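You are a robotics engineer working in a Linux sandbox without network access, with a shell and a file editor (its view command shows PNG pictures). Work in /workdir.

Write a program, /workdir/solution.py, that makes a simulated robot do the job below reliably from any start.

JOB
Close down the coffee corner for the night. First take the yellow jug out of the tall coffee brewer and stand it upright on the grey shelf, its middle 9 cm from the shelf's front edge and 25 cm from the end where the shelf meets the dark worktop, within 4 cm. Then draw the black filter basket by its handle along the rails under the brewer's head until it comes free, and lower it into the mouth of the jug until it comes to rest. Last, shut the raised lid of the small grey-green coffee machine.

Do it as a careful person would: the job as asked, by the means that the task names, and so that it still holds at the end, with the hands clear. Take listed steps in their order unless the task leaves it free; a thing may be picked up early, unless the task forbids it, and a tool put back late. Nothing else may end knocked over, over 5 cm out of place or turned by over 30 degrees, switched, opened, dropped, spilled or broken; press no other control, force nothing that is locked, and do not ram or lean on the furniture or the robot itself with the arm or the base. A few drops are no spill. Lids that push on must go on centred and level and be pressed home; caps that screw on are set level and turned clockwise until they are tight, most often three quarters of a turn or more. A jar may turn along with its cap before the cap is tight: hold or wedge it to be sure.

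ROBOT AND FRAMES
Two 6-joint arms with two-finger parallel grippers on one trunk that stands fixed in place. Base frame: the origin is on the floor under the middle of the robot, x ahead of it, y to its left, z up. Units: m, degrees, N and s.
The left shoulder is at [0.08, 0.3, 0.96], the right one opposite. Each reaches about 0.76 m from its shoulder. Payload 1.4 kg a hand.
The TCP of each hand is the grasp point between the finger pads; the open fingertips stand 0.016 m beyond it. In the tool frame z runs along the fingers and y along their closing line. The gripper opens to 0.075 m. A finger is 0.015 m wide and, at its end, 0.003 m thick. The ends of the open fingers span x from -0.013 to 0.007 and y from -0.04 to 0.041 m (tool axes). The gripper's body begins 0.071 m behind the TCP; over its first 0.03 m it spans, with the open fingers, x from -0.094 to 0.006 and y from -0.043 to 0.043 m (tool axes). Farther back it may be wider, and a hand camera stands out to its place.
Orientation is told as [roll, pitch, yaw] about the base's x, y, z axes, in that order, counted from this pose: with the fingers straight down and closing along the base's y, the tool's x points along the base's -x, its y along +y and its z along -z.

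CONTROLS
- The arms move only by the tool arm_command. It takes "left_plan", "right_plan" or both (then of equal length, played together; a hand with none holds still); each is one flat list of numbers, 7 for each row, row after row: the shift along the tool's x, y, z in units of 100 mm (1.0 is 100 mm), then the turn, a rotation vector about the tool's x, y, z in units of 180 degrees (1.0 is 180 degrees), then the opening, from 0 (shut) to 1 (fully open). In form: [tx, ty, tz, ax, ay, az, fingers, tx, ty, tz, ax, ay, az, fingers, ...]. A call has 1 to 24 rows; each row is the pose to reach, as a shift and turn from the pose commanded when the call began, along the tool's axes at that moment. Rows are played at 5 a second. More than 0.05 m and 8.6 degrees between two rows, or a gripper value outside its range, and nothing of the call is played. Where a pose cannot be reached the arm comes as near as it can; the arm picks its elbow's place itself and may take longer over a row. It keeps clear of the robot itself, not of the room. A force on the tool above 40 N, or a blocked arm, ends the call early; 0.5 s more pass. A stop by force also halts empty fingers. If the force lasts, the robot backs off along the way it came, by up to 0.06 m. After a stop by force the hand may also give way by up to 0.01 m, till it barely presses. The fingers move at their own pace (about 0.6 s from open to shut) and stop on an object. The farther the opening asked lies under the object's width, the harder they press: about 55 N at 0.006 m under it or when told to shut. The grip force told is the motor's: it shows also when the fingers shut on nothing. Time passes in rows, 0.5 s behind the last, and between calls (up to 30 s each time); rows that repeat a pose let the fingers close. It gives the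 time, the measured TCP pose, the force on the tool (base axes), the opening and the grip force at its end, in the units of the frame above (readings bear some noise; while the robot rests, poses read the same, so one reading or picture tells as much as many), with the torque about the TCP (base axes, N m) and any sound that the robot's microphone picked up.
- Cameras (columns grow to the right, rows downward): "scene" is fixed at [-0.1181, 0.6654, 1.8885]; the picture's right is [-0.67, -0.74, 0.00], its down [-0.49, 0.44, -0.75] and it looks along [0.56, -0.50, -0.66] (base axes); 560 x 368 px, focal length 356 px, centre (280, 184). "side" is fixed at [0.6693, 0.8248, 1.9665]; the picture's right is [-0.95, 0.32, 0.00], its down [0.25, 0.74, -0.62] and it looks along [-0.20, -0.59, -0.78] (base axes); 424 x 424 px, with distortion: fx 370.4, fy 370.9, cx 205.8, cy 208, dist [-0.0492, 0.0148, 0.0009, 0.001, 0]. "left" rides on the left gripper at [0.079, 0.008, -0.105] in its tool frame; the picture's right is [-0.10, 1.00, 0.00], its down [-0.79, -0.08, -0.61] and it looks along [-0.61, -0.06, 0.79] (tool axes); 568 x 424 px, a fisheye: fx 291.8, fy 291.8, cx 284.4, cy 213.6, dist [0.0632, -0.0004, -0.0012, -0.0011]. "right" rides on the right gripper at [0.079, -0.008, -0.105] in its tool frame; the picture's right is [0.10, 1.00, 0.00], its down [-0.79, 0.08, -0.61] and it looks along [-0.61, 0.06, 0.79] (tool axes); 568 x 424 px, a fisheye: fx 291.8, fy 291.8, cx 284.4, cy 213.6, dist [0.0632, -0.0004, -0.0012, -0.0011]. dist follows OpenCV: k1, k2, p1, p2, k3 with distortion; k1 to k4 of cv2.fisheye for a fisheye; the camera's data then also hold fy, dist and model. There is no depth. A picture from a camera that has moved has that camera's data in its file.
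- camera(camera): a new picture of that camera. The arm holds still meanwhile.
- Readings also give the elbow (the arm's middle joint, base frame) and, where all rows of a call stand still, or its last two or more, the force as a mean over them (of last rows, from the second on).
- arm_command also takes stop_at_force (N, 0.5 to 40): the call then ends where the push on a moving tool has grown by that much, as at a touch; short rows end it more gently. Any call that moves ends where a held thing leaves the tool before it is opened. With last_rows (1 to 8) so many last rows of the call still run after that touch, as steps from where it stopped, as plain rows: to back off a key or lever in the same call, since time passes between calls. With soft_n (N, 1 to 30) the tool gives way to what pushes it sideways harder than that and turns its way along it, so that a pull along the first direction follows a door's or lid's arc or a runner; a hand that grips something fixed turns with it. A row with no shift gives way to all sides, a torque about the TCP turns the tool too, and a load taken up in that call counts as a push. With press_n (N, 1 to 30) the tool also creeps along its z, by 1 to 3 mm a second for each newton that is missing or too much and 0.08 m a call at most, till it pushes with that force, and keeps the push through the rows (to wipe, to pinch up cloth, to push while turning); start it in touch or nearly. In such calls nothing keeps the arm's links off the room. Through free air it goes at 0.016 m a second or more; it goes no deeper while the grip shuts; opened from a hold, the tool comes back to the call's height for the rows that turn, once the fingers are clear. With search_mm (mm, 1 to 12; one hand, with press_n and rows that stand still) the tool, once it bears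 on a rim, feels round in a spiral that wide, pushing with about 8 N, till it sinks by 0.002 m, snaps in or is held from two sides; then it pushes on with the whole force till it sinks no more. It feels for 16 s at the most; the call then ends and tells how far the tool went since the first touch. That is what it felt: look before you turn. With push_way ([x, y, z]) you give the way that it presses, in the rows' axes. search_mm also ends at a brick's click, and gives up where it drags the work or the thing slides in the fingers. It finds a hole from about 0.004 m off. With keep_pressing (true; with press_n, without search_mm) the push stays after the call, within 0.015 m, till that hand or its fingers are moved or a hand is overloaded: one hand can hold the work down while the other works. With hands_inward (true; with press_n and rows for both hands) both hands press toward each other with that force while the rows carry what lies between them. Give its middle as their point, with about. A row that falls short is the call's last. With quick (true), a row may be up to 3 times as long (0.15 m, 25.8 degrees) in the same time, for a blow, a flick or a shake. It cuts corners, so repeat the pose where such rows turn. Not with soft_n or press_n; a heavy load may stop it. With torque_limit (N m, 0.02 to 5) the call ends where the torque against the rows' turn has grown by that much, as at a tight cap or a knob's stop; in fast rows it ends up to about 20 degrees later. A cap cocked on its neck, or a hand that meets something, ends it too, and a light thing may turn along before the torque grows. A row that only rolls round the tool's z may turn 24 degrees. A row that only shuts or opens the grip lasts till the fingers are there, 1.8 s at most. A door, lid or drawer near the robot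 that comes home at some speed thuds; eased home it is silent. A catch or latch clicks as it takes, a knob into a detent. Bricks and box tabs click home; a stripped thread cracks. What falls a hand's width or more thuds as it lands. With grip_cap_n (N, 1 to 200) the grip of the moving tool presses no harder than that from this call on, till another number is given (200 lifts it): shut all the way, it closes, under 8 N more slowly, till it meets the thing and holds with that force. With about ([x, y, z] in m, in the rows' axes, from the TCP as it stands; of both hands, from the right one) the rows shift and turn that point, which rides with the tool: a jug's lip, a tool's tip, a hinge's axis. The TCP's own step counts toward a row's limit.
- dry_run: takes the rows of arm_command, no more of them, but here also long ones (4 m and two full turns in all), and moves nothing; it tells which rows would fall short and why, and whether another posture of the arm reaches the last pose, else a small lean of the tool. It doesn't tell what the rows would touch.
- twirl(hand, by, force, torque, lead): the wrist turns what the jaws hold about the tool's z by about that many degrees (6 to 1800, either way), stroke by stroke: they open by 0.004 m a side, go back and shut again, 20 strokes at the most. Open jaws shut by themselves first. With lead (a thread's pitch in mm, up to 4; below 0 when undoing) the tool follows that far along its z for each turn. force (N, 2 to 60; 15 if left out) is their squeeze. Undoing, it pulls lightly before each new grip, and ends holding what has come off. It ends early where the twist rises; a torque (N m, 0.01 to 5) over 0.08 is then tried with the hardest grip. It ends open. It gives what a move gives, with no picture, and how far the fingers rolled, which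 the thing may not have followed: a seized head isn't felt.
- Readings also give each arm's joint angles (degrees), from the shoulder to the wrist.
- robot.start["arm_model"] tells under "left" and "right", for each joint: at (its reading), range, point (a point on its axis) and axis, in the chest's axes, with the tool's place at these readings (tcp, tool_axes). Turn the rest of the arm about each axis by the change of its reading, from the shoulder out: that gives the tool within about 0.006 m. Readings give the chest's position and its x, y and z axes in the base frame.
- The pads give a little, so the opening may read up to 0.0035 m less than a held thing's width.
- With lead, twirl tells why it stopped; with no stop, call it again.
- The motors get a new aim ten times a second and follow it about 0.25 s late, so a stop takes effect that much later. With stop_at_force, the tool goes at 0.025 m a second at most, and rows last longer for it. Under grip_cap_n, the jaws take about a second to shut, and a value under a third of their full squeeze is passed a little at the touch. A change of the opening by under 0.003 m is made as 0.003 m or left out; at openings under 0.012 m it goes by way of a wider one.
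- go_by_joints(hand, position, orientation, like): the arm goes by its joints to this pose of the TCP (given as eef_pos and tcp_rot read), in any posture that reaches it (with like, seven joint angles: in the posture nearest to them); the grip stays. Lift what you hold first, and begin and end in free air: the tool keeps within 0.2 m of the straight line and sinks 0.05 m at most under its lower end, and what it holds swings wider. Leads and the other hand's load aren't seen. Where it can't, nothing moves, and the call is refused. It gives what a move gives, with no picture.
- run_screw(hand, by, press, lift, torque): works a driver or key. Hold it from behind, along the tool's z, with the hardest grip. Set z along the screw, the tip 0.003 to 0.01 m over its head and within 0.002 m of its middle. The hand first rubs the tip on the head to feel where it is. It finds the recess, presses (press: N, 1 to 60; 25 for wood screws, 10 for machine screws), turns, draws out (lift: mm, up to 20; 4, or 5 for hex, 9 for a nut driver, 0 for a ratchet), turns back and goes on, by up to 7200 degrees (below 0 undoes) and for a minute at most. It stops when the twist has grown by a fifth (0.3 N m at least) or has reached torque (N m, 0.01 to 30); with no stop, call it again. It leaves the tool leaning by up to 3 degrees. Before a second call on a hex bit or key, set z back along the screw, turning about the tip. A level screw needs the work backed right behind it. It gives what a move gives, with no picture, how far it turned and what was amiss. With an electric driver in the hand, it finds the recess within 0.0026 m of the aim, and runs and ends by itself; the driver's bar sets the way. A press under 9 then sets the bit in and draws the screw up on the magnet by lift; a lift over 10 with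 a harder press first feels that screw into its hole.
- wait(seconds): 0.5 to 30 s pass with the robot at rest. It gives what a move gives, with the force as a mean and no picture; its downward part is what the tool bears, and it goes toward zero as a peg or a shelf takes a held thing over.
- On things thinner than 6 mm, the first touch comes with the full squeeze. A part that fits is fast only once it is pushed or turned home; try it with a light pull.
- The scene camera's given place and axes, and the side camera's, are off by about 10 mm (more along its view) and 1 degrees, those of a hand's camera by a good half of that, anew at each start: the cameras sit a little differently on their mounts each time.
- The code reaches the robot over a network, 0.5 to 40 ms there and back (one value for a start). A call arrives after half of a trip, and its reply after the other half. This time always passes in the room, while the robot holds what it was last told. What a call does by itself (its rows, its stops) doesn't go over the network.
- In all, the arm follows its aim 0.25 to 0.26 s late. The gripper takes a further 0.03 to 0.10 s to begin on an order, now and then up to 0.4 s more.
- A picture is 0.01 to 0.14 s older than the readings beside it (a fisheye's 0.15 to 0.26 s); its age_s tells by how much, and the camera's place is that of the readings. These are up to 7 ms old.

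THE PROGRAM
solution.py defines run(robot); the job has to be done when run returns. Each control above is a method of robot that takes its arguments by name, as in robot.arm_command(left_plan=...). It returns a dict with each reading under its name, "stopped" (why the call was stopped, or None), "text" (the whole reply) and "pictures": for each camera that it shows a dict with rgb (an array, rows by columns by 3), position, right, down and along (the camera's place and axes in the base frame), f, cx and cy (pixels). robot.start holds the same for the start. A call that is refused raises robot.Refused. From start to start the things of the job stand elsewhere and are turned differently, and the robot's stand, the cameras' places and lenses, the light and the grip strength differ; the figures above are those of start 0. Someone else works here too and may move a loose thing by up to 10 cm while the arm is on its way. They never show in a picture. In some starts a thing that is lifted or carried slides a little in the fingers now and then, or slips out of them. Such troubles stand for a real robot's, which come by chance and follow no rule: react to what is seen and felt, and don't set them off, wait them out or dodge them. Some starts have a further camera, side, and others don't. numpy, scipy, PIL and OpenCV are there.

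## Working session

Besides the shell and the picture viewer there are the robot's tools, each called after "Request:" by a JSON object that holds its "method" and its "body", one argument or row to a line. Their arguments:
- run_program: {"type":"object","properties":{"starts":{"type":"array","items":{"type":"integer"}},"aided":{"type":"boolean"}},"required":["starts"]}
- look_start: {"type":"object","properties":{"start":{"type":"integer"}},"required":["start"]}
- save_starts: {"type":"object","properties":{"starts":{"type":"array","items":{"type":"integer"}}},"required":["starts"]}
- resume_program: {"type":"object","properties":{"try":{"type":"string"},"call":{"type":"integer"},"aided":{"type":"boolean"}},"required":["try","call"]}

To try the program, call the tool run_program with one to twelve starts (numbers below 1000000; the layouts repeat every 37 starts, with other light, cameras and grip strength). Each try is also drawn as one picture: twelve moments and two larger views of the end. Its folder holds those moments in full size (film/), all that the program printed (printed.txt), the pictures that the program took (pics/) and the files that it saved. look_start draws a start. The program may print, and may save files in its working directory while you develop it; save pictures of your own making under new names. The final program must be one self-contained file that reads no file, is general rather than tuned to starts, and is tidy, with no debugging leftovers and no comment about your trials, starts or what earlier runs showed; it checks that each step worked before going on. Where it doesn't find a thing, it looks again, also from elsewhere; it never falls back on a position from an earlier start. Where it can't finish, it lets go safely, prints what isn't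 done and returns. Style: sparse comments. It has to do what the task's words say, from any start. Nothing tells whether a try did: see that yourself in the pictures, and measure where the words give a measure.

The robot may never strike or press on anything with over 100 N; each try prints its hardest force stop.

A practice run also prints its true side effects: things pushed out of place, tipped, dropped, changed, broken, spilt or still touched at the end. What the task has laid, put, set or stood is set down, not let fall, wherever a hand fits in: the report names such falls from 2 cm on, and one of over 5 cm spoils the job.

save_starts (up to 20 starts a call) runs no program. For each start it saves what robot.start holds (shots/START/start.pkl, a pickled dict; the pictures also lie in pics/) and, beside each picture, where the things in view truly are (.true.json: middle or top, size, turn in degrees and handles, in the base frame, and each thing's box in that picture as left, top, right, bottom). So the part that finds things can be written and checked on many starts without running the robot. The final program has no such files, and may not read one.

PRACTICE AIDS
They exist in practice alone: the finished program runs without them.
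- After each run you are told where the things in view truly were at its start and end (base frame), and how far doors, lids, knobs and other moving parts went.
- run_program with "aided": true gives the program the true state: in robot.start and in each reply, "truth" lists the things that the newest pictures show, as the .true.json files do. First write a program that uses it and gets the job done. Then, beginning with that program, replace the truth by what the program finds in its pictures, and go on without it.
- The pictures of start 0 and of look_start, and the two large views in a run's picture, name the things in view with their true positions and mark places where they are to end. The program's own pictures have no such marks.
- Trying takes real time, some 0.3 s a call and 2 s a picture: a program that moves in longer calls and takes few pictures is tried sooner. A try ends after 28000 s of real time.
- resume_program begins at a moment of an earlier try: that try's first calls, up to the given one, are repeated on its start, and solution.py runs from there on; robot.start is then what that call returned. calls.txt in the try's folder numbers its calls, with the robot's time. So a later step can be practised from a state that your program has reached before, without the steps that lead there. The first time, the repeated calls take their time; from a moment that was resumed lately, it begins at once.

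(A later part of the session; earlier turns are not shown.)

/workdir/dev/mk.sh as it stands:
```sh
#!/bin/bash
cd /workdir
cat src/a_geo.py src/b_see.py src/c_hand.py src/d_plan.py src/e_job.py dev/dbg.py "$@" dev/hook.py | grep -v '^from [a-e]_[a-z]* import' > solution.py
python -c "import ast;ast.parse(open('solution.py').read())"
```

```bash
cd /workdir; cat src/d_plan.py; cat dev/hook.py dev/dbg.py
```

```text
from c_hand import *

TURNS = np.arange(-150, 151, 10)


def loop_grips(deep):
    """Grips on the upright bar of the jug's handle, in the jug's frame: deep ones, or with the fingertips only."""
    asides = range(-110, 111, 10) if deep else [sign * aside for aside in range(90, 121, 4) for sign in (1, -1)]
    for aside, dip, height in itertools.product(asides, (0, 10, 20), (0.125, 0.09)):
        T = tool((LOOP_R, 0, height), 180 + aside, dip) @ pose((0.006 if deep else -0.006) * Z)
        way, opening = [backed(T, 0.08), T], 0.05 if abs(aside) < 50 else 0.038 if deep else 0.03
        poses = between(way, 0.01)
        room = clearance(placed(poses, np.r_[palm_balls(opening), finger_balls(opening)]), to_jug).min()
        if room > (0.002 if deep else -0.002):
            yield Grip('loop', way, opening, (0.011, 0.019), min(room, 0.008) + 0.1 * height - 0.0001 * dip - 0.005 * (not deep))


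def rim_grips():
    """Slanting pinches on the jug's wall, good enough to turn it where it stands. The steeper, the firmer."""
    for angle, side, (dip, merit) in itertools.product(range(0, 360, 10), (1, -1), ((15, -0.02), (20, 0), (25, 0.005), (35, 0.01))):
        s, c = np.sin(np.radians(dip)), np.cos(np.radians(dip))
        depth, azimuth = 0.05 * s, angle - 90 * side
        tip, rear = 0.016 * c + 0.008 * s, 0.016 * c - 0.006 * s - depth * c / s
        radius = (JUG_R + np.sqrt((JUG_R - JUG_WALL) ** 2 - (tip - rear) ** 2 / 4)) / 2
        T = tool(radius * heading(angle) - (tip + rear) / 2 * heading(azimuth) + (JUG_H - depth + 0.016 * s + 0.006 * c) * Z, azimuth, dip)
        if clearance(placed(T[None], finger_balls(0.036)), to_jug_loop)[0] > 0.015:
            yield Grip('rim', [shifted(backed(T, 0.09), 0.01 * Z), shifted(backed(T, 0.03), 0.007 * Z), T], 0.036, (0.003, 0.02), merit)


def basket_grips():
    """Grips on the basket's handle, in the basket's frame: from both sides, or from above and below."""
    poses = [(tool((-0.119, 0, -0.002), 0, dip), 0.002 - 0.0001 * abs(dip - 5)) for dip in range(-20, 21, 5)]
    poses += [(tool((-0.123, 0, 0), aside, 0, roll), -0.00002 * abs(aside)) for aside in range(-60, 61, 10) for roll in (90, -90)]
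    return [Grip('handle', [backed(T, 0.055), T], 0.048, (0.01, 0.028), merit) for T, merit in poses]


def strung(*corners, step=0.03):
    return between([pose(p) for p in corners], step)[:, :3, 3]


class Planner:
    """What is known of the room, and ways for the hands through it."""

    def __init__(self, hands):
        self.hands, self.lid, self.basket, self.jug = hands, 60, pose(BASKET_HOME), None

    def other(self, hand):
        return self.hands[self.hands[0] is hand]

    def home(self, hand):
        return hand.near_base(bearing(JUG_GOAL - hand.base) + 25 if hand.side > 0 else -35)

    def leeway(self, hand, poses, opening, load=None, touching=()):
        """For each tool pose, the room to the arm's limits and the gap to the nearest obstacle."""
        room = hand.room_left(poses, load)
        gaps, usable = np.full(len(poses), -1.0), room > 0
        if not usable.any():
            return room, gaps
        own = np.concatenate(hand.balls(poses[usable], opening), 1)
        held = own[:, :0] if load is None else placed(poses[usable] @ load.frame, load.balls)
        balls = np.concatenate([own, held], 1)
        found = [clearance(own, to_floors), clearance(balls, to_furniture)]
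        for name, distance, frame in (('lid', to_lid, lid_pose(self.lid)), ('basket', to_basket, self.basket), ('jug', to_jug, self.jug)):
            if frame is not None and name not in (*touching, *(load.names if load else ())):
                found.append(clearance(balls, distance, frame))
        other = self.other(hand)
        centres = other.balls(self.home(other)[None], 0.04)[1][0, :, :3]
        found.append(clearance(balls, lambda P: KDTree(centres).query(P, distance_upper_bound=0.15)[0] - 0.045))
        gaps[usable] = np.min(found, 0)
        return room, gaps

    def route(self, hand, goal):
        """A way for an empty hand: straight if that is free, else the shortest through a web of free poses."""
        start, opening = hand.T, max(hand.opening, hand.grip)
        room, gaps = self.leeway(hand, np.array([start, goal]), opening)
        ends = np.array([start[:3, 3], goal[:3, 3]])

        def free(A, B):
            poses = between([A, B], 0.015, 6)
            away = norm(poses[:, None, :3, 3] - ends)
            has_room, has_gap = self.leeway(hand, poses, opening)
            needed = np.minimum((gaps - 0.004 + 0.1 * away).min(1), 0.025)
            return has_room.min() > min(4, room.min() - 1) and np.all(has_gap > needed)

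        if free(start, goal):
            return [goal]
        random = np.random.default_rng(0)
        line = np.concatenate([between([start, goal], 0.01)] + [[start, goal]] * 4)
        vias = [pose(T[:3, 3] + scale * random.normal(0, 0.08, 3), rot(unit(random.normal(size=3)), scale * 25) @ T[:3, :3])
                for T, scale in zip(random.choice(line, 1500), random.uniform(0.15, 1.5, 1500))]
        vias = np.array([hand.near_base(azimuth) for azimuth in range(-80, 81, 10)] + vias)
        has_room, has_gap = self.leeway(hand, vias, opening)
        nodes = np.concatenate([[start, goal], vias[(has_room > 10) & (has_gap > 0.03)][:250]])
        features = np.c_[nodes[:, :3, 3], 0.12 * nodes[:, :3, :3].reshape(-1, 9)]
        lengths, checked = norm(features[:, None] - features) ** 2 + 0.015, set()
        for _ in range(300):
            came, path = dijkstra(lengths, indices=1, return_predecessors=True)[1], [0]
            while path[-1] > 1 or len(path) == 1:
                path.append(came[path[-1]])
            if path[-1] < 0:
                break
            for a, b in set(zip(path, path[1:])) - checked:
                if free(nodes[a], nodes[b]):
                    checked.add((a, b))
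                else:
                    lengths[a, b] = lengths[b, a] = np.inf
            if checked.issuperset(zip(path, path[1:])):
                return list(nodes[path[1:]])
        raise Setback(f'the {hand.name} hand has no free way')

    def usable_grips(self, name, grips, least, count):
        """For each hand, the best grips that it can take where the thing is now, as (score, hand, grip)."""
        choices = []
        for hand in self.hands:
            found = []
            for grip in grips:
                ends = getattr(self, name) @ np.array(grip.way)
                if hand.room_left(ends).min() > 8:
                    room, gaps = self.leeway(hand, between([ends[0], *ends], 0.02), grip.opening, touching=(name,))
                    if room.min() > 8 and gaps.min() > least:
                        found.append((min(gaps.min(), 0.02) + 0.0003 * min(room.min(), 25) + grip.merit, hand, grip))
            choices += sorted(found, key=lambda choice: -choice[0])[:count]
        return choices

    def strain(self, hand, poses, opening, load=None, touching=()):
        room, gaps = self.leeway(hand, poses, opening, load, touching)
        strain = np.maximum(1 - gaps / 0.025, 0) ** 2 + np.maximum(1 - room / 25, 0) ** 2
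        return np.where((room > 5) & (gaps > 0.002), strain, np.inf)

    def steer(self, hand, grip, load, yaw, places, final_cost):
        """Takes a held thing upright through the places, turning it as the arm needs; gives the cost and its poses."""
        def turned(spots):
            frames = np.tile(np.array([pose(R=rot(Z, yaw + turn)) for turn in TURNS]), (len(spots), 1, 1))
            frames[:, :3, 3] = np.repeat(spots, len(TURNS), 0)
            return frames

        ending = final_cost(yaw + TURNS) + self.strain(hand, turned(places[-1:]) @ grip.way[0], grip.opening, touching=load.names)
        if np.isinf(ending.min()):
            return np.inf, None
        spots, index = np.unique(places, axis=0, return_inverse=True)
        strains = self.strain(hand, turned(spots) @ inverse(load.frame), 0.02, load).reshape(len(spots), -1)
        total, came = np.where(TURNS == 0, 0, np.inf), []
        for costs in (strains / np.bincount(index.ravel())[:, None] ** 0.5)[index.ravel()]:
            options = np.array([np.r_[np.inf, total[:-1]] + 0.02, total, np.r_[total[1:], np.inf] + 0.02])
            total = options.min(0) + costs
            came.append(options.argmin(0) - 1)
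        total = total + ending
        if np.isinf(total.min()):
            return np.inf, None
        ks = [total.argmin()]
        for steps in came[::-1]:
            ks.append(ks[-1] + steps[ks[-1]])
        turns = np.convolve(np.pad(TURNS[ks[::-1]], 1, 'edge'), np.ones(3) / 3, 'valid')[1:]
        return total.min(), [pose(place, rot(Z, yaw + turn)) for place, turn in zip(places, turns)]

    def best_carry(self, name, choices, make_load, places, final_cost=np.zeros_like):
        """Of the (score, hand, grip) choices, the one with the cheapest carry: the cost, hand, grip and the thing's poses."""
        best, yaw = (np.inf, None, None, None), bearing(getattr(self, name)[:3, 0])
        for score, hand, grip in choices:
            cost, frames = self.steer(hand, grip, make_load(grip.way[-1]), yaw, places, final_cost)
            if cost - 200 * score < best[0]:
                best = cost - 200 * score, hand, grip, frames
        return best
import time,traceback
_run=run
KEEP=True
def _wrap(cls,name,after=None,before=None):
    f=getattr(cls,name)
    def g(s,*a,**k):
        if before: before(s,*a,**k)
        try: r=f(s,*a,**k)
        except Setback as e:
            if cls is Job: log('  !!',name,e)
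            raise
        if after: after(s,r,*a,**k)
        return r
    setattr(cls,name,g)
def _lagtell(h,r,way,**k):
    w=getattr(h,'_want',None);h._want=None
    tell(h,('err '+str(np.round(1000*(h.T[:3,3]-w[:3,3]),1))+' %.1f'%gap(h.T,w)[1]) if w is not None else 'trim')
_wrap(Hand,'command',_lagtell)
_wrap(Hand,'move',before=lambda h,*w,**k:setattr(h,'_want',w[-1]))
_wrap(Hand,'set_grip',lambda h,r,o:tell(h,'grip %.3f'%o))
def _al(h,r,view,shape,*a):
    log(h.robot.n,'align',h.name,round(r[0],2),offs(h))
    if KEEP: keep(h.robot,'al_'+h.name,r[1],(shape,np.eye(4),'grey'),hand=h.T,reading=h.reading,mount=h.mount,origin=h.origin)
_wrap(Hand,'align',_al)
_fit=fit
def fit(shape,view,image,frame,spread,about):
    q,J=_fit(shape,view,image,frame,spread,about);jug=image is view.gold
    log(SPY.n,'  fit','jug' if jug else 'basket',round(q,2),jstr(J),'| was',frame[:3,3],'|',true_of(SPY,jug))
    if KEEP: keep(SPY,'jug' if jug else 'basket',view,(shape,J,'gold' if jug else 'grey'),prior=frame,fit=J,spread=spread,about=about)
    return q,J
_lid=lid_angle
def lid_angle(view,e):
    a=_lid(view,e);log(SPY.n,'  lid',a,'expected',e);return a
def _gd(h,g,F):
    T=F@g.way[-1];return f"{h.name} {g.part} az,dip {ang(T)} roll {T[2,1]:.1f} G {g.way[-1][:3,3]}"
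_wrap(Job,'plan_jug',lambda j,r:print('PLAN',_gd(r[0],r[1],j.jug),'-> yaw',round(bearing(r[2][-1][:3,0]))))
_wrap(Job,'plan_basket',lambda j,r:print('PLAN',_gd(r[0],r[1],j.basket),'-> yaw',round(bearing(r[3][:,0]))))
_wrap(Job,'survey',lambda j,r:print('SURVEY',j.jug[:2,3],round(bearing(j.jug[:3,0])),true_of(SPY,1)))
_wrap(Job,'press',lambda j,r,h,T,F:(print if h.clicked else log)('F',F,h.clicked,np.round(1000*(h.T[:3,3]-T[:3,3])),ang(T)))
for _n in [n for n in vars(Job) if n in('grasp','set_down','let_go','move_jug','move_basket','shut_lid','park','get_bearings','lower_basket','draw_basket','watch_jug')]:
    _wrap(Job,_n,before=lambda j,*a,_n=_n,**k:log('--',_n,'t',SPY.last.get('time_s')))
def _save(j,*a,**k):
    for h in j.hands: h.robot=None
    pickle.dump([[{k:(tuple(v) if isinstance(v,Load) else v) for k,v in vars(h).items()} for h in j.hands],{k:v for k,v in vars(j).items() if k not in('hands','busy','robot')},j.busy and j.busy.name],open(f'state{SPY.n:03d}.pkl','wb'))
    for h in j.hands: h.robot=SPY
for _n in('move_jug','move_basket','shut_lid','survey'): _wrap(Job,_n,before=_save)
def restore(path):
    hs,d,busy=pickle.load(open('/workdir/runs/'+path,'rb'));j=Job.__new__(Job);vars(j).update(d);j.hands=[];j.robot=SPY
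    for v in hs:
        h=Hand.__new__(Hand);vars(h).update(v);h.robot=SPY;h.load=h.load and Load(*h.load);j.hands.append(h)
    j.busy=next((h for h in j.hands if h.name==busy),None);SPY.n=int(path[-7:-4]);return j
def run(robot):
    global SPY
    SPY=Spy(robot)
    try: (globals().get('test') or _run)(SPY)
    except Exception: print(traceback.format_exc()[-900:])
_wrap(Hand,'renew_aim',lambda h,r:tell(h,'renewed '+str(h.robot.last.get('stopped'))))
import pickle,builtins
LOG=open('log.txt','w',buffering=1)
def log(*a): builtins.print(*a,file=LOG)
def print(*a,**k): log(*a);builtins.print(*a)
np.set_printoptions(precision=3,suppress=True,linewidth=160)
class Spy:
    def __init__(s,robot): s.r=robot;s.start=robot.start;s.Refused=robot.Refused;s.truth={};s.n=0;s.last=robot.start;s.note(robot.start)
    def note(s,r):
        for t in r.get('truth',None) or []: s.truth[t['name']]=t
        if 'left_eef_pos' in r: s.last=r
    def __getattr__(s,k):
        def f(**kw):
            r=getattr(s.r,k)(**kw);s.note(r);s.n+=1
            if r.get('stopped') or 'out of reach' in r['text']: print('  STOP',s.n,r.get('stopped') or r['text'].split('time_s')[0][:200])
            if 'sound' in r['text'] or 'heard' in r['text']: (log if 'click' in r['text'] else print)('  SOUND',s.n,[l for l in r['text'].split('\n') if 'sound' in l or 'heard' in l])
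            return r
        return f
def ang(T): return np.round([bearing(T[:3,2]),-np.degrees(np.arcsin(T[2,2]))],1)
def tell(h,tag=''):
    log(h.robot.n,tag,h.name,'p',h.T[:3,3],'az,dip',ang(h.T),'lag',np.round(1000*(h.reading[:3,3]-h.aim[:3,3]),1),'F',h.robot.last[h.name+'_force'],'open',h.opening,h.robot.last[h.name+'_grasp_force'])
def offs(h): return f'shift {np.round(1000*h.shift,1)} turn {np.round(Rotation.from_matrix(h.turn).as_rotvec(degrees=True),1)}'
def jstr(J): return f'{J[:3,3]} yaw {bearing(J[:3,0]):.1f} tilt {tilt(J):.1f} toward {bearing(J[:3,2]):.0f}'
def true_origin(robot): return np.array(robot.truth['coffee shelf']['top'])+[-.11,.37,0] if 'coffee pad machine' not in robot.truth else np.array(robot.truth['coffee pad machine']['centre'])-[0.207,-0.588,0.135]
def true_of(robot,jug):
    j=robot.truth.get('yellow coffee jug' if jug else 'mesh filter basket')
    if not j: return ''
    c=np.array(j['centre'])-true_origin(robot)-(.026*heading(j['yaw'])+.095*Z if jug else -.042*heading(j['yaw']+90)-.028*Z)
    return f"truth {c} yaw {j['yaw']+(0 if jug else 90)} tilt {j['tilt']}"
def drawn(view,shapes,k=2):
    im=cv2.resize((255*(view.rgb[...,::-1]/255.)**.7).astype(np.uint8),None,fx=k,fy=k,interpolation=cv2.INTER_CUBIC)
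    for shape,frame,image in shapes:
        P,uv,nn,sh=shape.seen(view.within(frame))
        if not len(P): continue
        off,w=find_edges(getattr(view,image),uv,nn,sh,2)
        for u,n,o,ww in zip(uv*k,nn,off,w):
            t=np.array([-n[1],n[0]])*1.5*k
            cv2.line(im,tuple((u-t).astype(int)),tuple((u+t).astype(int)),(0,255,0) if ww>.3 and abs(o)<1 else (0,0,255),1,cv2.LINE_AA)
    cs,_=cv2.findContours(view.blind,cv2.RETR_LIST,cv2.CHAIN_APPROX_SIMPLE);cv2.drawContours(im,[c*k for c in cs],-1,(255,128,0),1)
    return im[::-1,::-1].copy() if view.fisheye else im
def keep(robot,tag,view,*shapes,**extra):
    cv2.imwrite(f'v{robot.n:03d}_{tag}.jpg',drawn(view,shapes))
    pickle.dump(dict(rgb=view.rgb,T=view.T,blind=np.packbits(view.blind),focal=view.focal,centre=view.centre,dist=view.dist,fisheye=view.fisheye,truth=robot.truth,**extra),open(f'v{robot.n:03d}_{tag}.pkl','wb'))
```

```bash
cd /workdir; cat src/b_see.py
```

```text
from a_geo import *


class Camera:
    def __init__(self, picture, T=None):
        self.rgb = np.asarray(picture['rgb'])
        self.focal = np.array([picture['f'], picture.get('fy', picture['f'])])
        self.centre = np.array([picture['cx'], picture['cy']])
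        self.fisheye = picture.get('model') == 'fisheye'
        self.dist = np.array(picture.get('dist', [0] * 5), float)
        axes = Rotation.from_matrix(np.array([picture['right'], picture['down'], picture['along']]).T).as_matrix()
        self.T = pose(picture['position'], axes) if T is None else T
        self.blind = np.zeros(self.rgb.shape[:2], np.uint8)
        red, green, blue = cv2.split(cv2.GaussianBlur(self.rgb.astype(np.float32), (0, 0), 0.7))
        self.grey = (red + green + blue) / 3
        self.gold = np.maximum(np.minimum(red, 1.5 * green) - 1.6 * blue, 0)
        self.purity = self.gold / (red + 25)
        self.yellow = np.clip((self.purity - 0.25) / 0.2, 0, 1)

    @property
    def eye(self):
        return self.T[:3, 3]

    def at(self, T):
        other = copy.copy(self)
        other.T = T
        return other

    def within(self, frame):
        return self.at(inverse(frame) @ self.T)

    def nudged(self, step, about):
        return self.at(pose(about + step[:3], Rotation.from_rotvec(step[3:]).as_matrix()) @ pose(-about) @ self.T)

    def project(self, points):
        q, k = (points - self.eye) @ self.T[:3, :3], self.dist
        if self.fisheye:
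            r = np.hypot(q[..., 0], q[..., 1]) + 1e-12
            angle = np.arctan2(r, q[..., 2])
            a2 = np.minimum(angle, 1.4) ** 2
            xy = q[..., :2] * (angle * (1 + a2 * (k[0] + a2 * (k[1] + a2 * (k[2] + a2 * k[3])))) / r)[..., None]
        else:
            x, y = np.moveaxis(q[..., :2] / np.maximum(q[..., 2:], 1e-3), -1, 0)
            r2 = np.minimum(x * x + y * y, 1.5)
            g = 1 + r2 * (k[0] + r2 * (k[1] + r2 * k[4]))
            xy = np.stack([x * g + 2 * k[2] * x * y + k[3] * (r2 + 2 * x * x), y * g + k[2] * (r2 + 2 * y * y) + 2 * k[3] * x * y], -1)
        return xy * self.focal + self.centre

    def pick(self, image, uv):
        return image[np.clip(uv[..., 1], 0, image.shape[0] - 1).astype(int), np.clip(uv[..., 0], 0, image.shape[1] - 1).astype(int)]

    def shows(self, uv):
        return np.all((uv > 3) & (uv < np.array(self.blind.shape[::-1]) - 4), -1) & (self.pick(self.blind, uv) == 0)

    def blot(self, corners):
        """Takes a convex body out of what the picture is trusted for."""
        share = np.linspace(0, 1, 7)[:, None, None, None]
        points = (corners[:, None] * share + corners[None] * (1 - share)).reshape(-1, 3)
        points = points[unit(points - self.eye) @ self.T[:3, 2] > 0.1]
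        if len(points):
            hull = cv2.convexHull(self.project(points).astype(np.int32))
            self.blind = self.blind.copy()
            cv2.fillConvexPoly(self.blind, hull, 1)
            cv2.polylines(self.blind, [hull], True, 1, 8)

    def sensitivity(self, points, about):
        uv = self.project(points)
        return np.stack([(self.nudged(1e-4 * e, about).project(points) - uv) / 1e-4 for e in np.eye(6)], -1)


class Shape:
    """Edges to look for in a picture, with the solids that hide them. Shade is 1 for light, -1 for dark, 0 for either.

    Of a plain shape, which is all of one colour, only the silhouette counts.
    """
    CORNER, MARK, LEFT, RIGHT = range(4)

    def __init__(self, step, plain=False):
        self.step, self.plain, self.edges, self.boxes, self.drums, self.screen = step, plain, np.zeros((0, 15)), [], [], None

    def add(self, points, along, a, b, radius, shade, kind):
        columns = [np.broadcast_to(v, points.shape) for v in (points, along, a, b)]
        self.edges = np.r_[self.edges, np.column_stack(columns + [np.broadcast_to(v, len(points)) for v in (radius, shade, kind)])]

    def shares(self, length):
        count = max(2, round(length / self.step))
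        return (np.arange(count) + 0.5) / count

    def line(self, p, q, a, shade, b=None, radius=0, sparse=1):
        p, q = np.array(p, float), np.array(q, float)
        points = p + (q - p) * self.shares(norm(q - p) / sparse)[:, None]
        self.add(points, unit(q - p), a, a if b is None else b, radius, shade, self.MARK if b is None else self.CORNER)

    def rod(self, p, q, radius, shade):
        points = p + np.subtract(q, p) * self.shares(norm(np.subtract(q, p)))[:, None]
        for kind in (self.LEFT, self.RIGHT):
            self.add(points, unit(np.subtract(q, p)), 0, 0, radius, shade, kind)

    def block(self, lo, hi, frame=np.eye(4), inset=0.0015):
        self.boxes.append((inverse(frame), np.add(lo, inset), np.subtract(hi, inset)))

    def box(self, lo, hi, shade, radius=0, frame=np.eye(4)):
        centre, half, R = carry(frame, np.add(lo, hi) / 2), np.subtract(hi, lo) / 2 - radius, frame[:3, :3]
        for i, u, v in itertools.product(range(3), (-1, 1), (-1, 1)):
            j, k = (i + 1) % 3, (i + 2) % 3
            middle = centre + u * half[j] * R[:, j] + v * half[k] * R[:, k]
            if half[i] > 0.004:
                self.line(middle - half[i] * R[:, i], middle + half[i] * R[:, i], u * R[:, j], shade, v * R[:, k], radius)
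        self.block(lo, hi, frame, 0.0015 + 0.3 * radius)

    def ring(self, centre, size, axis, shade, face=None, radius=0, facing=None):
        angles = 2 * np.pi * self.shares(max(2 * np.pi * size, 12 * self.step))[:, None]
        first = unit(np.cross(axis, [0.1, 1, 0.2]))
        out = np.cos(angles) * first + np.sin(angles) * np.cross(axis, first)
        a = out if facing is None else facing
        self.add(centre + (size - radius) * out, np.cross(axis, out), a, a if face is None else face, radius, shade,
                 self.MARK if face is None else self.CORNER)

    def drum(self, x, y, z0, z1, r0, r1, shade, foot=False, top=False, radius=0):
        share = self.shares(z1 - z0)
        for kind in (self.LEFT, self.RIGHT):
            self.add([x, y, z0] + (z1 - z0) * share[:, None] * Z, Z, (r1 - r0) / (z1 - z0) * X, 0, r0 + (r1 - r0) * share, shade, kind)
        if foot:
            self.ring((x, y, z0 + radius), r0, Z, shade, -Z, radius)
        if top:
            self.ring((x, y, z1 - radius), r1, Z, shade, Z, radius)
        self.drums.append((x, y, z0 + 0.002 + 0.6 * radius, z1 - 0.002, r0 - 0.002, r1 - 0.002))

    def behind(self, jug=None, basket=None):
        """Lets the jug and the basket, at these poses, hide a part of the shape."""
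        self.screen = Shape(1)
        if jug is not None:
            x, y, z = carry(jug, JUG_H * Z)
            self.screen.drums.append((x, y, z - JUG_H, z + 0.003, JUG_R + 0.004, JUG_R + 0.004))
        if basket is not None:
            x, y, z = basket[:3, 3]
            self.screen.drums.append((x, y, z - 0.074, z + 0.016, 0.032, 0.069))
            for box in (HANDLE_BOX, EARS_BOX):
                self.screen.block(*box, basket, -0.003)
        return self

    def hidden(self, eye, points):
        ray = points - eye
        reach, hidden = np.inf if self.plain else 1 - 0.004 / norm(ray), np.zeros(ray.shape[:-1], bool)
        for frame, lo, hi in self.boxes:
            start, d = carry(frame, eye), ray @ frame[:3, :3].T + 1e-12
            t0, t1 = (lo - start) / d, (hi - start) / d
            enter, leave = np.minimum(t0, t1).max(-1), np.maximum(t0, t1).min(-1)
            hidden |= (enter < leave) & (leave > 0) & (enter < reach)
        for x, y, z0, z1, r0, r1 in self.drums:
            start, flat, rise = eye[:2] - [x, y], ray[..., :2], ray[..., 2] + 1e-12
            t0, t1 = (z0 - eye[2]) / rise, (z1 - eye[2]) / rise
            enter, leave = np.maximum(np.minimum(t0, t1), 0), np.minimum(np.maximum(t0, t1), reach)
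            t = np.clip(-(flat @ start) / (dot(flat, flat) + 1e-12), enter, leave)
            hidden |= (enter < leave) & (norm(start + t[..., None] * flat) < r0 + (r1 - r0) * (eye[2] + t * rise - z0) / (z1 - z0))
        return hidden | self.screen.hidden(eye, points) if self.screen else hidden

    def seen(self, camera):
        """The visible outline: points, their pixels, outward normals in the picture and shades."""
        core, along, a, b = np.split(self.edges[:, :12], 4, 1)
        radius, shade, kind = self.edges[:, 12:].T
        ray, curved = core - camera.eye, kind >= self.LEFT
        out = unit(np.cross(along, ray))
        out *= np.where(curved, np.where(kind == self.LEFT, 1, -1), np.sign(dot(out, a + b)))[:, None]
        flat = ray - dot(ray, along)[:, None] * along
        lean = np.clip(radius / (norm(flat) + 1e-9), 0, 0.9)[:, None]
        out = out * np.sqrt(1 - lean ** 2) - unit(flat) * lean
        points, along = core + radius[:, None] * out, along + (curved * a[:, 0])[:, None] * out
        uv = camera.project(points)
        tangent = camera.project(points + 0.002 * along) - uv
        normal = unit(tangent[:, ::-1] * [-1, 1])
        normal *= np.sign(dot(normal, camera.project(points + 0.002 * out) - uv))[:, None]
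        good = (kind != self.CORNER) | ((dot(out, a) > 0) & (dot(out, b) > 0))
        good &= camera.shows(uv) & (unit(ray) @ camera.T[:3, 2] > 0.3) & (norm(tangent) * norm(ray) > 0.0005 * camera.focal[0])
        good[good] = ~self.hidden(camera.eye, points[good])
        return points[good], uv[good], normal[good], shade[good]


def find_edges(image, uv, normal, shade, reach):
    """Along each normal, how far off the likeliest edge is and how clear it is."""
    steps = np.arange(-reach - 2, reach + 3)
    profile = 0
    for aside in (-1.5, 0, 1.5):
        grid = (uv[:, None] + steps[:, None] * normal[:, None] + aside * normal[:, None, ::-1] * [-1, 1] - 0.5).astype(np.float32)
        profile = profile + cv2.remap(image, grid[..., 0], grid[..., 1], cv2.INTER_LINEAR, borderMode=cv2.BORDER_REPLICATE) / 3
    drop = profile[:, :-2] - profile[:, 2:]
    drop = np.where(shade[:, None] == 0, abs(drop), drop * shade[:, None])
    contrast = drop[:, 1:-1] / (profile[:, 2:-2] + 25)
    peak = (drop[:, 1:-1] >= drop[:, :-2]) & (drop[:, 1:-1] > drop[:, 2:])
    score = np.where(peak, np.tanh(contrast / 0.25), 0) * np.exp(-0.5 * (steps[2:-2] / (0.8 * reach)) ** 2)
    row, best = np.arange(len(uv)), score.argmax(1)
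    a, b, c = (drop[row, best + k] for k in range(3))
    offset = steps[best + 2] + np.clip(0.5 * (a - c) / np.minimum(a - 2 * b + c, -1e-6), -0.5, 0.5)
    return offset, np.where(score[row, best] > 0, np.clip((contrast[row, best] - 0.04) / 0.16, 0, 1), 0)


def edge_maps(image, blur):
    gx, gy = cv2.Sobel(image, cv2.CV_32F, 1, 0) / 4, cv2.Sobel(image, cv2.CV_32F, 0, 1) / 4
    slope = np.hypot(gx, gy) + 1e-6
    strength, maps = np.clip((slope / (image + 25) - 0.04) / 0.2, 0, 1), []
    for angle in np.arange(16) * np.pi / 8:
        facing = np.clip((-gx * float(np.cos(angle)) - gy * float(np.sin(angle))) / slope, 0, 1)
        thick = cv2.dilate(strength * np.where(facing > 0.6, facing, 0) ** 12, np.ones((blur, blur), np.uint8))
        maps.append(cv2.GaussianBlur(thick, (0, 0), blur / 2 + 0.3))
    maps = np.array(maps)
    return np.concatenate([maps, np.maximum(maps[:8], maps[8:])])


def edge_support(maps, uv, normal, shade):
    k = np.round(bearing(normal) / 22.5).astype(int)
    k = np.where(shade == 0, 16 + k % 8, (k + 8 * (shade < 0)) % 16)
    u, v = np.clip(uv[..., 0], 0, maps.shape[2] - 1).astype(int), np.clip(uv[..., 1], 0, maps.shape[1] - 1).astype(int)
    return maps[k, v, u].mean(-1)


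def snap(shape, camera, image, spread, about, step=np.zeros(6), reaches=(6, 4, 3, 2, 2)):
    """Moves the camera till the shape's outline lies on the image's edges; gives the match (0 to 1) and the camera."""
    for reach in reaches:
        moved = camera.nudged(step, about)
        points, uv, normal, shade = shape.seen(moved)
        if len(points) < 12:
            return 0, camera
        offset, weight = find_edges(image, uv, normal, shade, reach)
        if image is camera.gold:  # a gleam may bleach the colour out of an edge
            place, clear = find_edges(camera.grey, uv, normal, 0 * shade, reach)
            clear *= 0.7 * np.max([camera.pick(camera.yellow, uv - depth * normal) for depth in (5, 15, 30)], 0)
            offset, weight = np.where(weight < clear, (place, clear), (offset, weight))
        J, change = np.einsum('ni,nij->nj', normal, moved.sensitivity(points, about + step[:3])), np.zeros(6)
        for _ in range(5):
            w = 0.25 * weight / (1 + ((offset - J @ change) / (0.3 * reach)) ** 2)
            change = np.linalg.solve(J.T @ (J * w[:, None]) + np.diag(spread ** -2), J.T @ (w * offset) - step / spread ** 2)
        step = step + change
    return np.mean(weight * np.exp(-0.5 * ((offset - J @ change) / 0.8) ** 2)), camera.nudged(step, about)


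def locate(shape, camera, image, spread, about, tries=4):
    """As snap, after a search through the given spread of shifts and turns."""
    spread, outline = np.array(spread, float), shape.seen(camera)
    if len(outline[0]) < 20:
        return 0, camera
    points, uv, normal, shade = (column[::len(column) // 250 + 1] for column in outline)
    J, random = camera.sensitivity(points, about), np.random.default_rng(0)
    metric = np.einsum('nia,nib->ab', J, J) / len(points)
    steps = np.r_[np.zeros((1, 6)), 1.3 * spread * random.normal(size=(6000, 6))]
    maps = {blur: edge_maps(image, blur) for blur in (9, 5, 3)}
    for blur, keep in ((9, 150), (9, 100), (5, 60), (5, 40), (3, 40)):
        moved = uv + (steps @ J.reshape(-1, 6).T).reshape(len(steps), -1, 2)
        best = steps[np.argsort(0.002 * dot(steps / spread, steps / spread) - edge_support(maps[blur], moved, normal, shade))[:keep]]
        scatter = np.linalg.cholesky(inverse(metric * 6 / blur ** 2 + np.diag((0.7 * spread) ** -2)))
        steps = np.repeat(best, 2000 // keep, 0)
        steps = np.r_[best, steps + random.normal(size=steps.shape) @ scatter.T]
    starts = []
    for step in best:
        if all((step - other) @ metric @ (step - other) > 9 for other in starts):
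            starts.append(step)
    return max((snap(shape, camera, image, spread, about, step) for step in starts[:tries]), key=lambda fit: fit[0])


def corner_shape(lid, basket_in):
    s, b, m = Shape(0.012), BREWER_Y, MACHINE_Y
    s.line((0.409, WALL_Y, 0.599), (0.409, 1, 0.599), Z, -1, sparse=3)
    s.line((0.015, WALL_Y, 0.599), (0.409, WALL_Y, 0.599), Z, -1, sparse=2)
    s.line((0.015, WALL_Y, 0), (0.015, WALL_Y, 0.599), -X, -1, sparse=2)
    s.block((0, -1.46, -1), (0.5, WALL_Y, 2), inset=0.003)
    s.line((0, 0, 0), (0.409, 0, 0), -Y, -1)
    s.line((0, WALL_Y, 0), (0, 0, 0), Z, 0, sparse=2)
    s.line((0, WALL_Y, -0.017), (0, 0, -0.017), -Z, 0, sparse=2)

    s.box(*centred(b, 0.0276, 0.38, 0.0978, 0, 0.029), -1, 0.004)
    s.box(*centred(b, 0.221, 0.38, 0.0984, 0.029, 0.43), 1, 0.003)
    s.box(*centred(b, 0.0357, 0.38, 0.0988, 0.43, 0.4483), 0, 0.002)
    s.box(*centred(b, 0.049, 0.38, 0.1009, 0.4483, 0.5447), 0, 0.003)
    s.box(*centred(b, 0.0297, 0.049, 0.1, 0.453, 0.5437), -1, 0.005)
    s.block(*centred(b, 0.036, 0.38, 0.1, 0.44, 0.555))
    s.line((0.0357, b - 0.099, 0.43), (0.0357, b + 0.099, 0.43), -Z, 1)
    s.line((0.0357, b - 0.099, 0.4483), (0.0357, b + 0.099, 0.4483), Z, 1)
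    s.ring((0.021, b - 0.062, 0.492), 0.011, X, 1)
    for sign in (1, -1):
        s.box(*centred(b + sign * 0.0847, 0.05, 0.221, 0.0148, 0.4033, 0.4035), 0)
        s.line((0.05, b + sign * 0.07, 0.4033), (0.05, b + sign * 0.0994, 0.4033), -Z, 1)
        s.line((0.05, b + sign * 0.0994, 0.4033), (0.05, b + sign * 0.0994, 0.43), sign * Y, 1)
        s.line((0.0746, m + sign * 0.0579, 0.0213), (0.186, m + sign * 0.0579, 0.0213), sign * Y, -1)
        s.line((0.19, m + sign * 0.0519, 0.03), (0.19, m + sign * 0.0519, 0.165), sign * Y, -1)
    if basket_in:
        s.drum(*BASKET_HOME[:2], 0.33, 0.4, 0.0295, 0.059, -1, foot=True)
        s.block(*HANDLE_BOX, pose(BASKET_HOME), 0)

    s.box(*centred(m, 0.0816, 0.2118, 0.0689, 0.1653, 0.2537), 1, 0.012)
    s.box(*centred(m, 0.19, 0.2605, 0.0681, 0.02, 0.2684), 1, 0.012)
    s.box(*centred(m, 0.0692, 0.35, 0.0744, 0, 0.0196), 1, 0.007)
    s.line((0.19, m - 0.052, 0.0297), (0.19, m + 0.052, 0.0297), -Z, -1)
    s.ring((0.073, m, 0.2), 0.0116, X, 1)
    s.box(*LID_BOX, -1, 0.007, lid_pose(lid))

    x, y = DRUMS[0][:2]
    s.drum(x, y, 0, 0.0237, 0.0753, 0.0753, -1, foot=True)
    s.drum(x, y, 0.0237, 0.2644, 0.075, 0.075, 0)
    s.drum(x, y, 0.2644, 0.338, 0.0753, 0.0753, -1)
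    s.drum(x, y, 0.338, 0.3677, 0.0753, 0.046, -1)
    s.drum(x, y, 0.3677, 0.4057, 0.0346, 0.0346, -1, top=True, radius=0.006)
    s.ring((x, y, 0.0237), 0.0753, Z, -1, facing=Z)
    s.ring((x, y, 0.2644), 0.0753, Z, -1, facing=-Z)
    s.drum(*DRUMS[2][:2], 0, 0.2537, 0.0514, 0.0514, 1, foot=True, top=True)
    return s


def finger_shape(side, opening):
    s = Shape(0.003)
    for sign in (1, -1):
        def at(x, y, z):
            return x, sign * (y + opening / 2) + 0.001, z
        plated = sign == side
        wide, knee, heel = (0.021, -0.0515, -0.0683) if plated else (0.023, -0.0545, -0.0624)
        outer = [at(0.0058, 0.0016, 0.016), at(0.0074, 0.0059, -0.0146), at(0.0074, wide, knee), at(0.0074, wide, heel)]
        inner = [at(0.0058, 0, 0.016), at(-0.0088, 0, 0.0155), at(-0.0473, 0, -0.0416)]
        for points, out in ((outer, sign * Y), (inner, -sign * Y - X)):
            for p, q in zip(points, points[1:]):
                s.line(p, q, out, -1)
        if plated:
            s.line(at(0.0074, -0.016, -0.0643), at(0.0074, -0.03, -0.0643), Z, -1)
        else:
            s.line(at(0.0074, wide, heel), at(-0.0176, wide, heel), -Z, -1)
    return s


def hand_parts(side, opening):
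    """Convex parts of a gripper, as corners in its tool frame."""
    middle = [(0.007, 0.0065, -0.015), (-0.028, 0, -0.015), (0.007, 0, -0.015)]
    tip = [(0.007, 0, 0.016), (0.007, 0.002, 0.016), (-0.009, 0, 0.016), (-0.009, 0.002, 0.016)]
    root = [(0.007, 0.022, -0.052), (0.007, 0.022, -0.07), (0.007, 0, -0.07), (-0.06, 0, -0.06), (-0.06, 0.022, -0.07)]
    carriage = list(itertools.product((0.008, -0.02), (-0.038, 0.022), (-0.064, -0.08)))
    parts = [(np.array(part) + opening / 2 * Y) * [1, sign, 1] for sign in (1, -1) for part in (middle + tip, middle + root)]
    return parts + [(np.array(carriage) + opening / 2 * Y) * [1, side, 1],
                    np.array(list(itertools.product((0.008, -0.09), (-0.046, 0.046), (-0.072, -0.11))))]


def camera_mount(picture, side, opening):
    """Where a hand's camera really sits, from the outline of the fingers in its picture."""
    along = unit(np.array([-0.609, -0.06 * side, 0.791]))
    down = unit(np.cross(along, [-0.098 * side, 0.995, 0]))
    camera = Camera(picture, pose((0.079, 0.008 * side, -0.105), np.array([np.cross(down, along), down, along]).T))
    return locate(finger_shape(side, opening), camera, camera.grey, [0.005] * 3 + [0.009] * 3, camera.eye)[1].T


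def find_corner(camera, around, span):
    """The match, and the room's origin in the base frame as this camera sees it."""
    shape, steps = corner_shape(60, True), np.arange(-span, span + 0.001, 0.015)
    origins = around + np.array(list(itertools.product(steps[abs(steps) < 0.16], steps, [0])))
    points, _, normal, shade = shape.seen(camera.within(pose(around)))
    support = edge_support(edge_maps(camera.grey, 9), camera.project(points + origins[:, None]), normal, shade)
    starts = []
    for origin in origins[np.argsort(-support)]:
        if len(starts) < 3 and all(norm(origin - other) > 0.04 for other in starts):
            starts.append(origin)
    middle, fits = np.array([0.1, -0.65, 0.2]), []
    for origin in starts:
        view = camera.within(pose(origin))
        match, view = locate(shape, view, view.grey, [0.015] * 6, view.eye, 2)
        fits.append((match, carry(camera.T @ inverse(view.T), middle) - middle))
    return max(fits, key=lambda fit: fit[0])


def jug_shape(loop):
    s = Shape(0.005, plain=True)
    s.drum(0, 0, 0.01, JUG_H, JUG_R, JUG_R, 1, top=True, radius=0.001)
    s.ring((0, 0, 0.008), JUG_R, Z, 1, -Z, 0.008)
    if loop:
        s.drum(LOOP_R, 0, LOOP_LOW + 0.004, LOOP_HIGH - 0.004, BAR_R, BAR_R, 1)
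        for z in (LOOP_LOW, LOOP_HIGH):
            s.rod((JUG_R + 0.003, 0, z), (LOOP_R - 0.01, 0, z), BAR_R, 1)
            s.block((JUG_R, -0.005, z - 0.005), (LOOP_R, 0.005, z + 0.005), inset=0)
    return s


def ground(points):
    on_plate = (abs(points[..., 1] - BREWER_Y) < 0.1) & (points[..., 0] > 0.027)
    return PLATE_Z * on_plate


def spot_jug(view, around, span):
    """The likeliest place of the standing jug near a given one."""
    steps = np.arange(-span, span + 0.001, 0.006)
    feet = around + np.array(list(itertools.product(steps[abs(steps) < 0.16], steps, [0])))
    feet[:, 2] = ground(feet)
    feet = feet[feet[:, 0] > 0]
    away = unit((feet - view.eye) * [1, 1, 0])
    lean = np.clip(JUG_R / norm((feet - view.eye)[:, :2]), 0, 0.9)[:, None]
    probes = [(feet - JUG_R * away, -Z), (feet + JUG_H * Z + np.sign(view.eye[2] - JUG_H - feet[:, 2:]) * JUG_R * away, Z)] * 2
    for sign, height in itertools.product((1, -1), (0.03, 0.08, 0.13, 0.18)):
        out = sign * np.cross(Z, away) * np.sqrt(1 - lean ** 2) - lean * away
        probes.append((feet + JUG_R * out + height * Z, out))
    score = 0
    for (edge, out), depth in itertools.product(probes, (0.007, 0.018)):
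        inner, outer = view.project(edge - depth * out), view.project(edge + depth * out)
        usable = view.shows(inner) & view.shows(outer)
        score = score + usable * view.pick(view.yellow, inner) * (1 - view.pick(view.yellow, outer)) / (2 * len(probes))
    return feet[score.argmax()]


def cross_bearings(sightings):
    """The place that agrees best with some (view, place) pairs, each of which is vague along its line of sight."""
    total, weighted = 0, 0
    for view, place in sightings:
        ray = (place - view.eye) * [1, 1, 0]
        weight = (np.eye(3) - 0.93 * np.outer(unit(ray), unit(ray))) / norm(ray) ** 3
        total, weighted = total + weight, weighted + weight @ place
    return np.linalg.solve(total, weighted)


def basket_shape(free):
    """In its rails, the basket's rim and ears do not stand out from the brewer's dark underside."""
    s = Shape(0.004, plain=True)
    s.drum(0, 0, -0.071, 0.013 * free, 0.0295, 0.065 if free else 0.0595, -1, foot=True, top=free)
    s.box(*HANDLE_BOX, 0, 0.003)
    (x0, y0, z0), (x1, y1, z1) = EARS_BOX
    for ear in (((x0, y0, z0), (x1, -0.064, z1)), ((x0, 0.064, z0), (x1, y1, z1))):
        if free:
            s.box(*ear, -1)
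        else:
            s.block(*ear)
    return s


def fit(shape, view, image, frame, spread, about):
    """The match, and the pose near the given one at which a thing's outline lies on the image's edges."""
    match, fitted = locate(shape, view.within(frame), image, spread, about, 2)
    return match, view.T @ inverse(fitted.T)


def fit_jug(view, jug, spread, loop=False, about=JUG_H / 2 * Z, basket=None):
    shape = jug_shape(loop).behind(basket=None if basket is None else inverse(jug) @ basket)
    return fit(shape, view, view.gold, jug, spread, about)


def fit_basket(view, basket, spread, free=True, about=np.zeros(3), jug=None):
    shape = basket_shape(free).behind(jug=None if jug is None else inverse(basket) @ jug)
    return fit(shape, view, view.grey, basket, spread, about)


def lid_angle(view, expected):
    """The lid's angle; the expected one unless another fits the picture clearly better."""
    angles, maps, scores = np.r_[expected, 0:96:2], edge_maps(view.grey, 3), []
    for angle in angles:
        shape = Shape(0.005, plain=True)
        shape.box(*LID_BOX, -1, 0.007, lid_pose(angle))
        _, uv, normal, shade = shape.seen(view)
        scores.append(len(uv) and len(uv) * (edge_support(maps, uv, normal, shade) - 0.25))
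    return angles[np.argmax(scores)] if max(scores) > scores[0] + 6 else expected


YAWS = np.arange(-180, 180, 3)


def loop_votes(view, foot, room):
    """For each turn of the jug, how well a handle there would fit thin yellow bars beside the body."""
    spots = [(LOOP_R, 0, z) for z in np.linspace(LOOP_LOW + 0.005, LOOP_HIGH - 0.005, 8)]
    spots += [(x, 0, z) for z in (LOOP_LOW, LOOP_HIGH) for x in (0.08, 0.09, 0.1)]
    points = foot + np.array([spots @ rot(Z, yaw).T for yaw in YAWS])
    across = unit(np.cross(Z, foot - view.eye))
    outward = np.sign((points - foot) @ across)[..., None] * across
    outward[:, 8:11], outward[:, 11:] = -Z, Z
    body = Shape(1, plain=True)
    body.drums.append((*foot - 0.003 * Z, foot[2] + JUG_H + 0.003, JUG_R + 0.005, JUG_R + 0.005))
    uv, next_to = view.project(points), view.project(points + 0.018 * outward)
    usable = view.shows(uv) & ~body.hidden(view.eye, points) & ~room.hidden(view.eye, points)
    contrast = np.clip((view.pick(view.purity, uv) - view.pick(view.purity, next_to)) / 0.2, 0, 1)
    votes = np.sum(usable * (2 * np.minimum(view.pick(view.yellow, uv), contrast) - 1), 1)
    return votes - np.clip(votes, 0, 3)  # a few yellow spots may be a mirror image


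def loop_bearing(votes):
    """Where the handle points: the middle of the best turns, which span the far side if it is hidden."""
    smooth = np.convolve(np.pad(votes, 2, 'wrap'), np.ones(5) / 5, 'valid')
    best = smooth > smooth.max() - 0.5
    runs = [np.cumprod(np.roll(best, -first)).sum() for first in range(len(YAWS))]
    return YAWS[np.argmax(runs)] + 1.5 * (max(runs) - 1)
```

```bash
cd /workdir; dev/mk.sh; wc -l solution.py
```

```text
1629 solution.py
```

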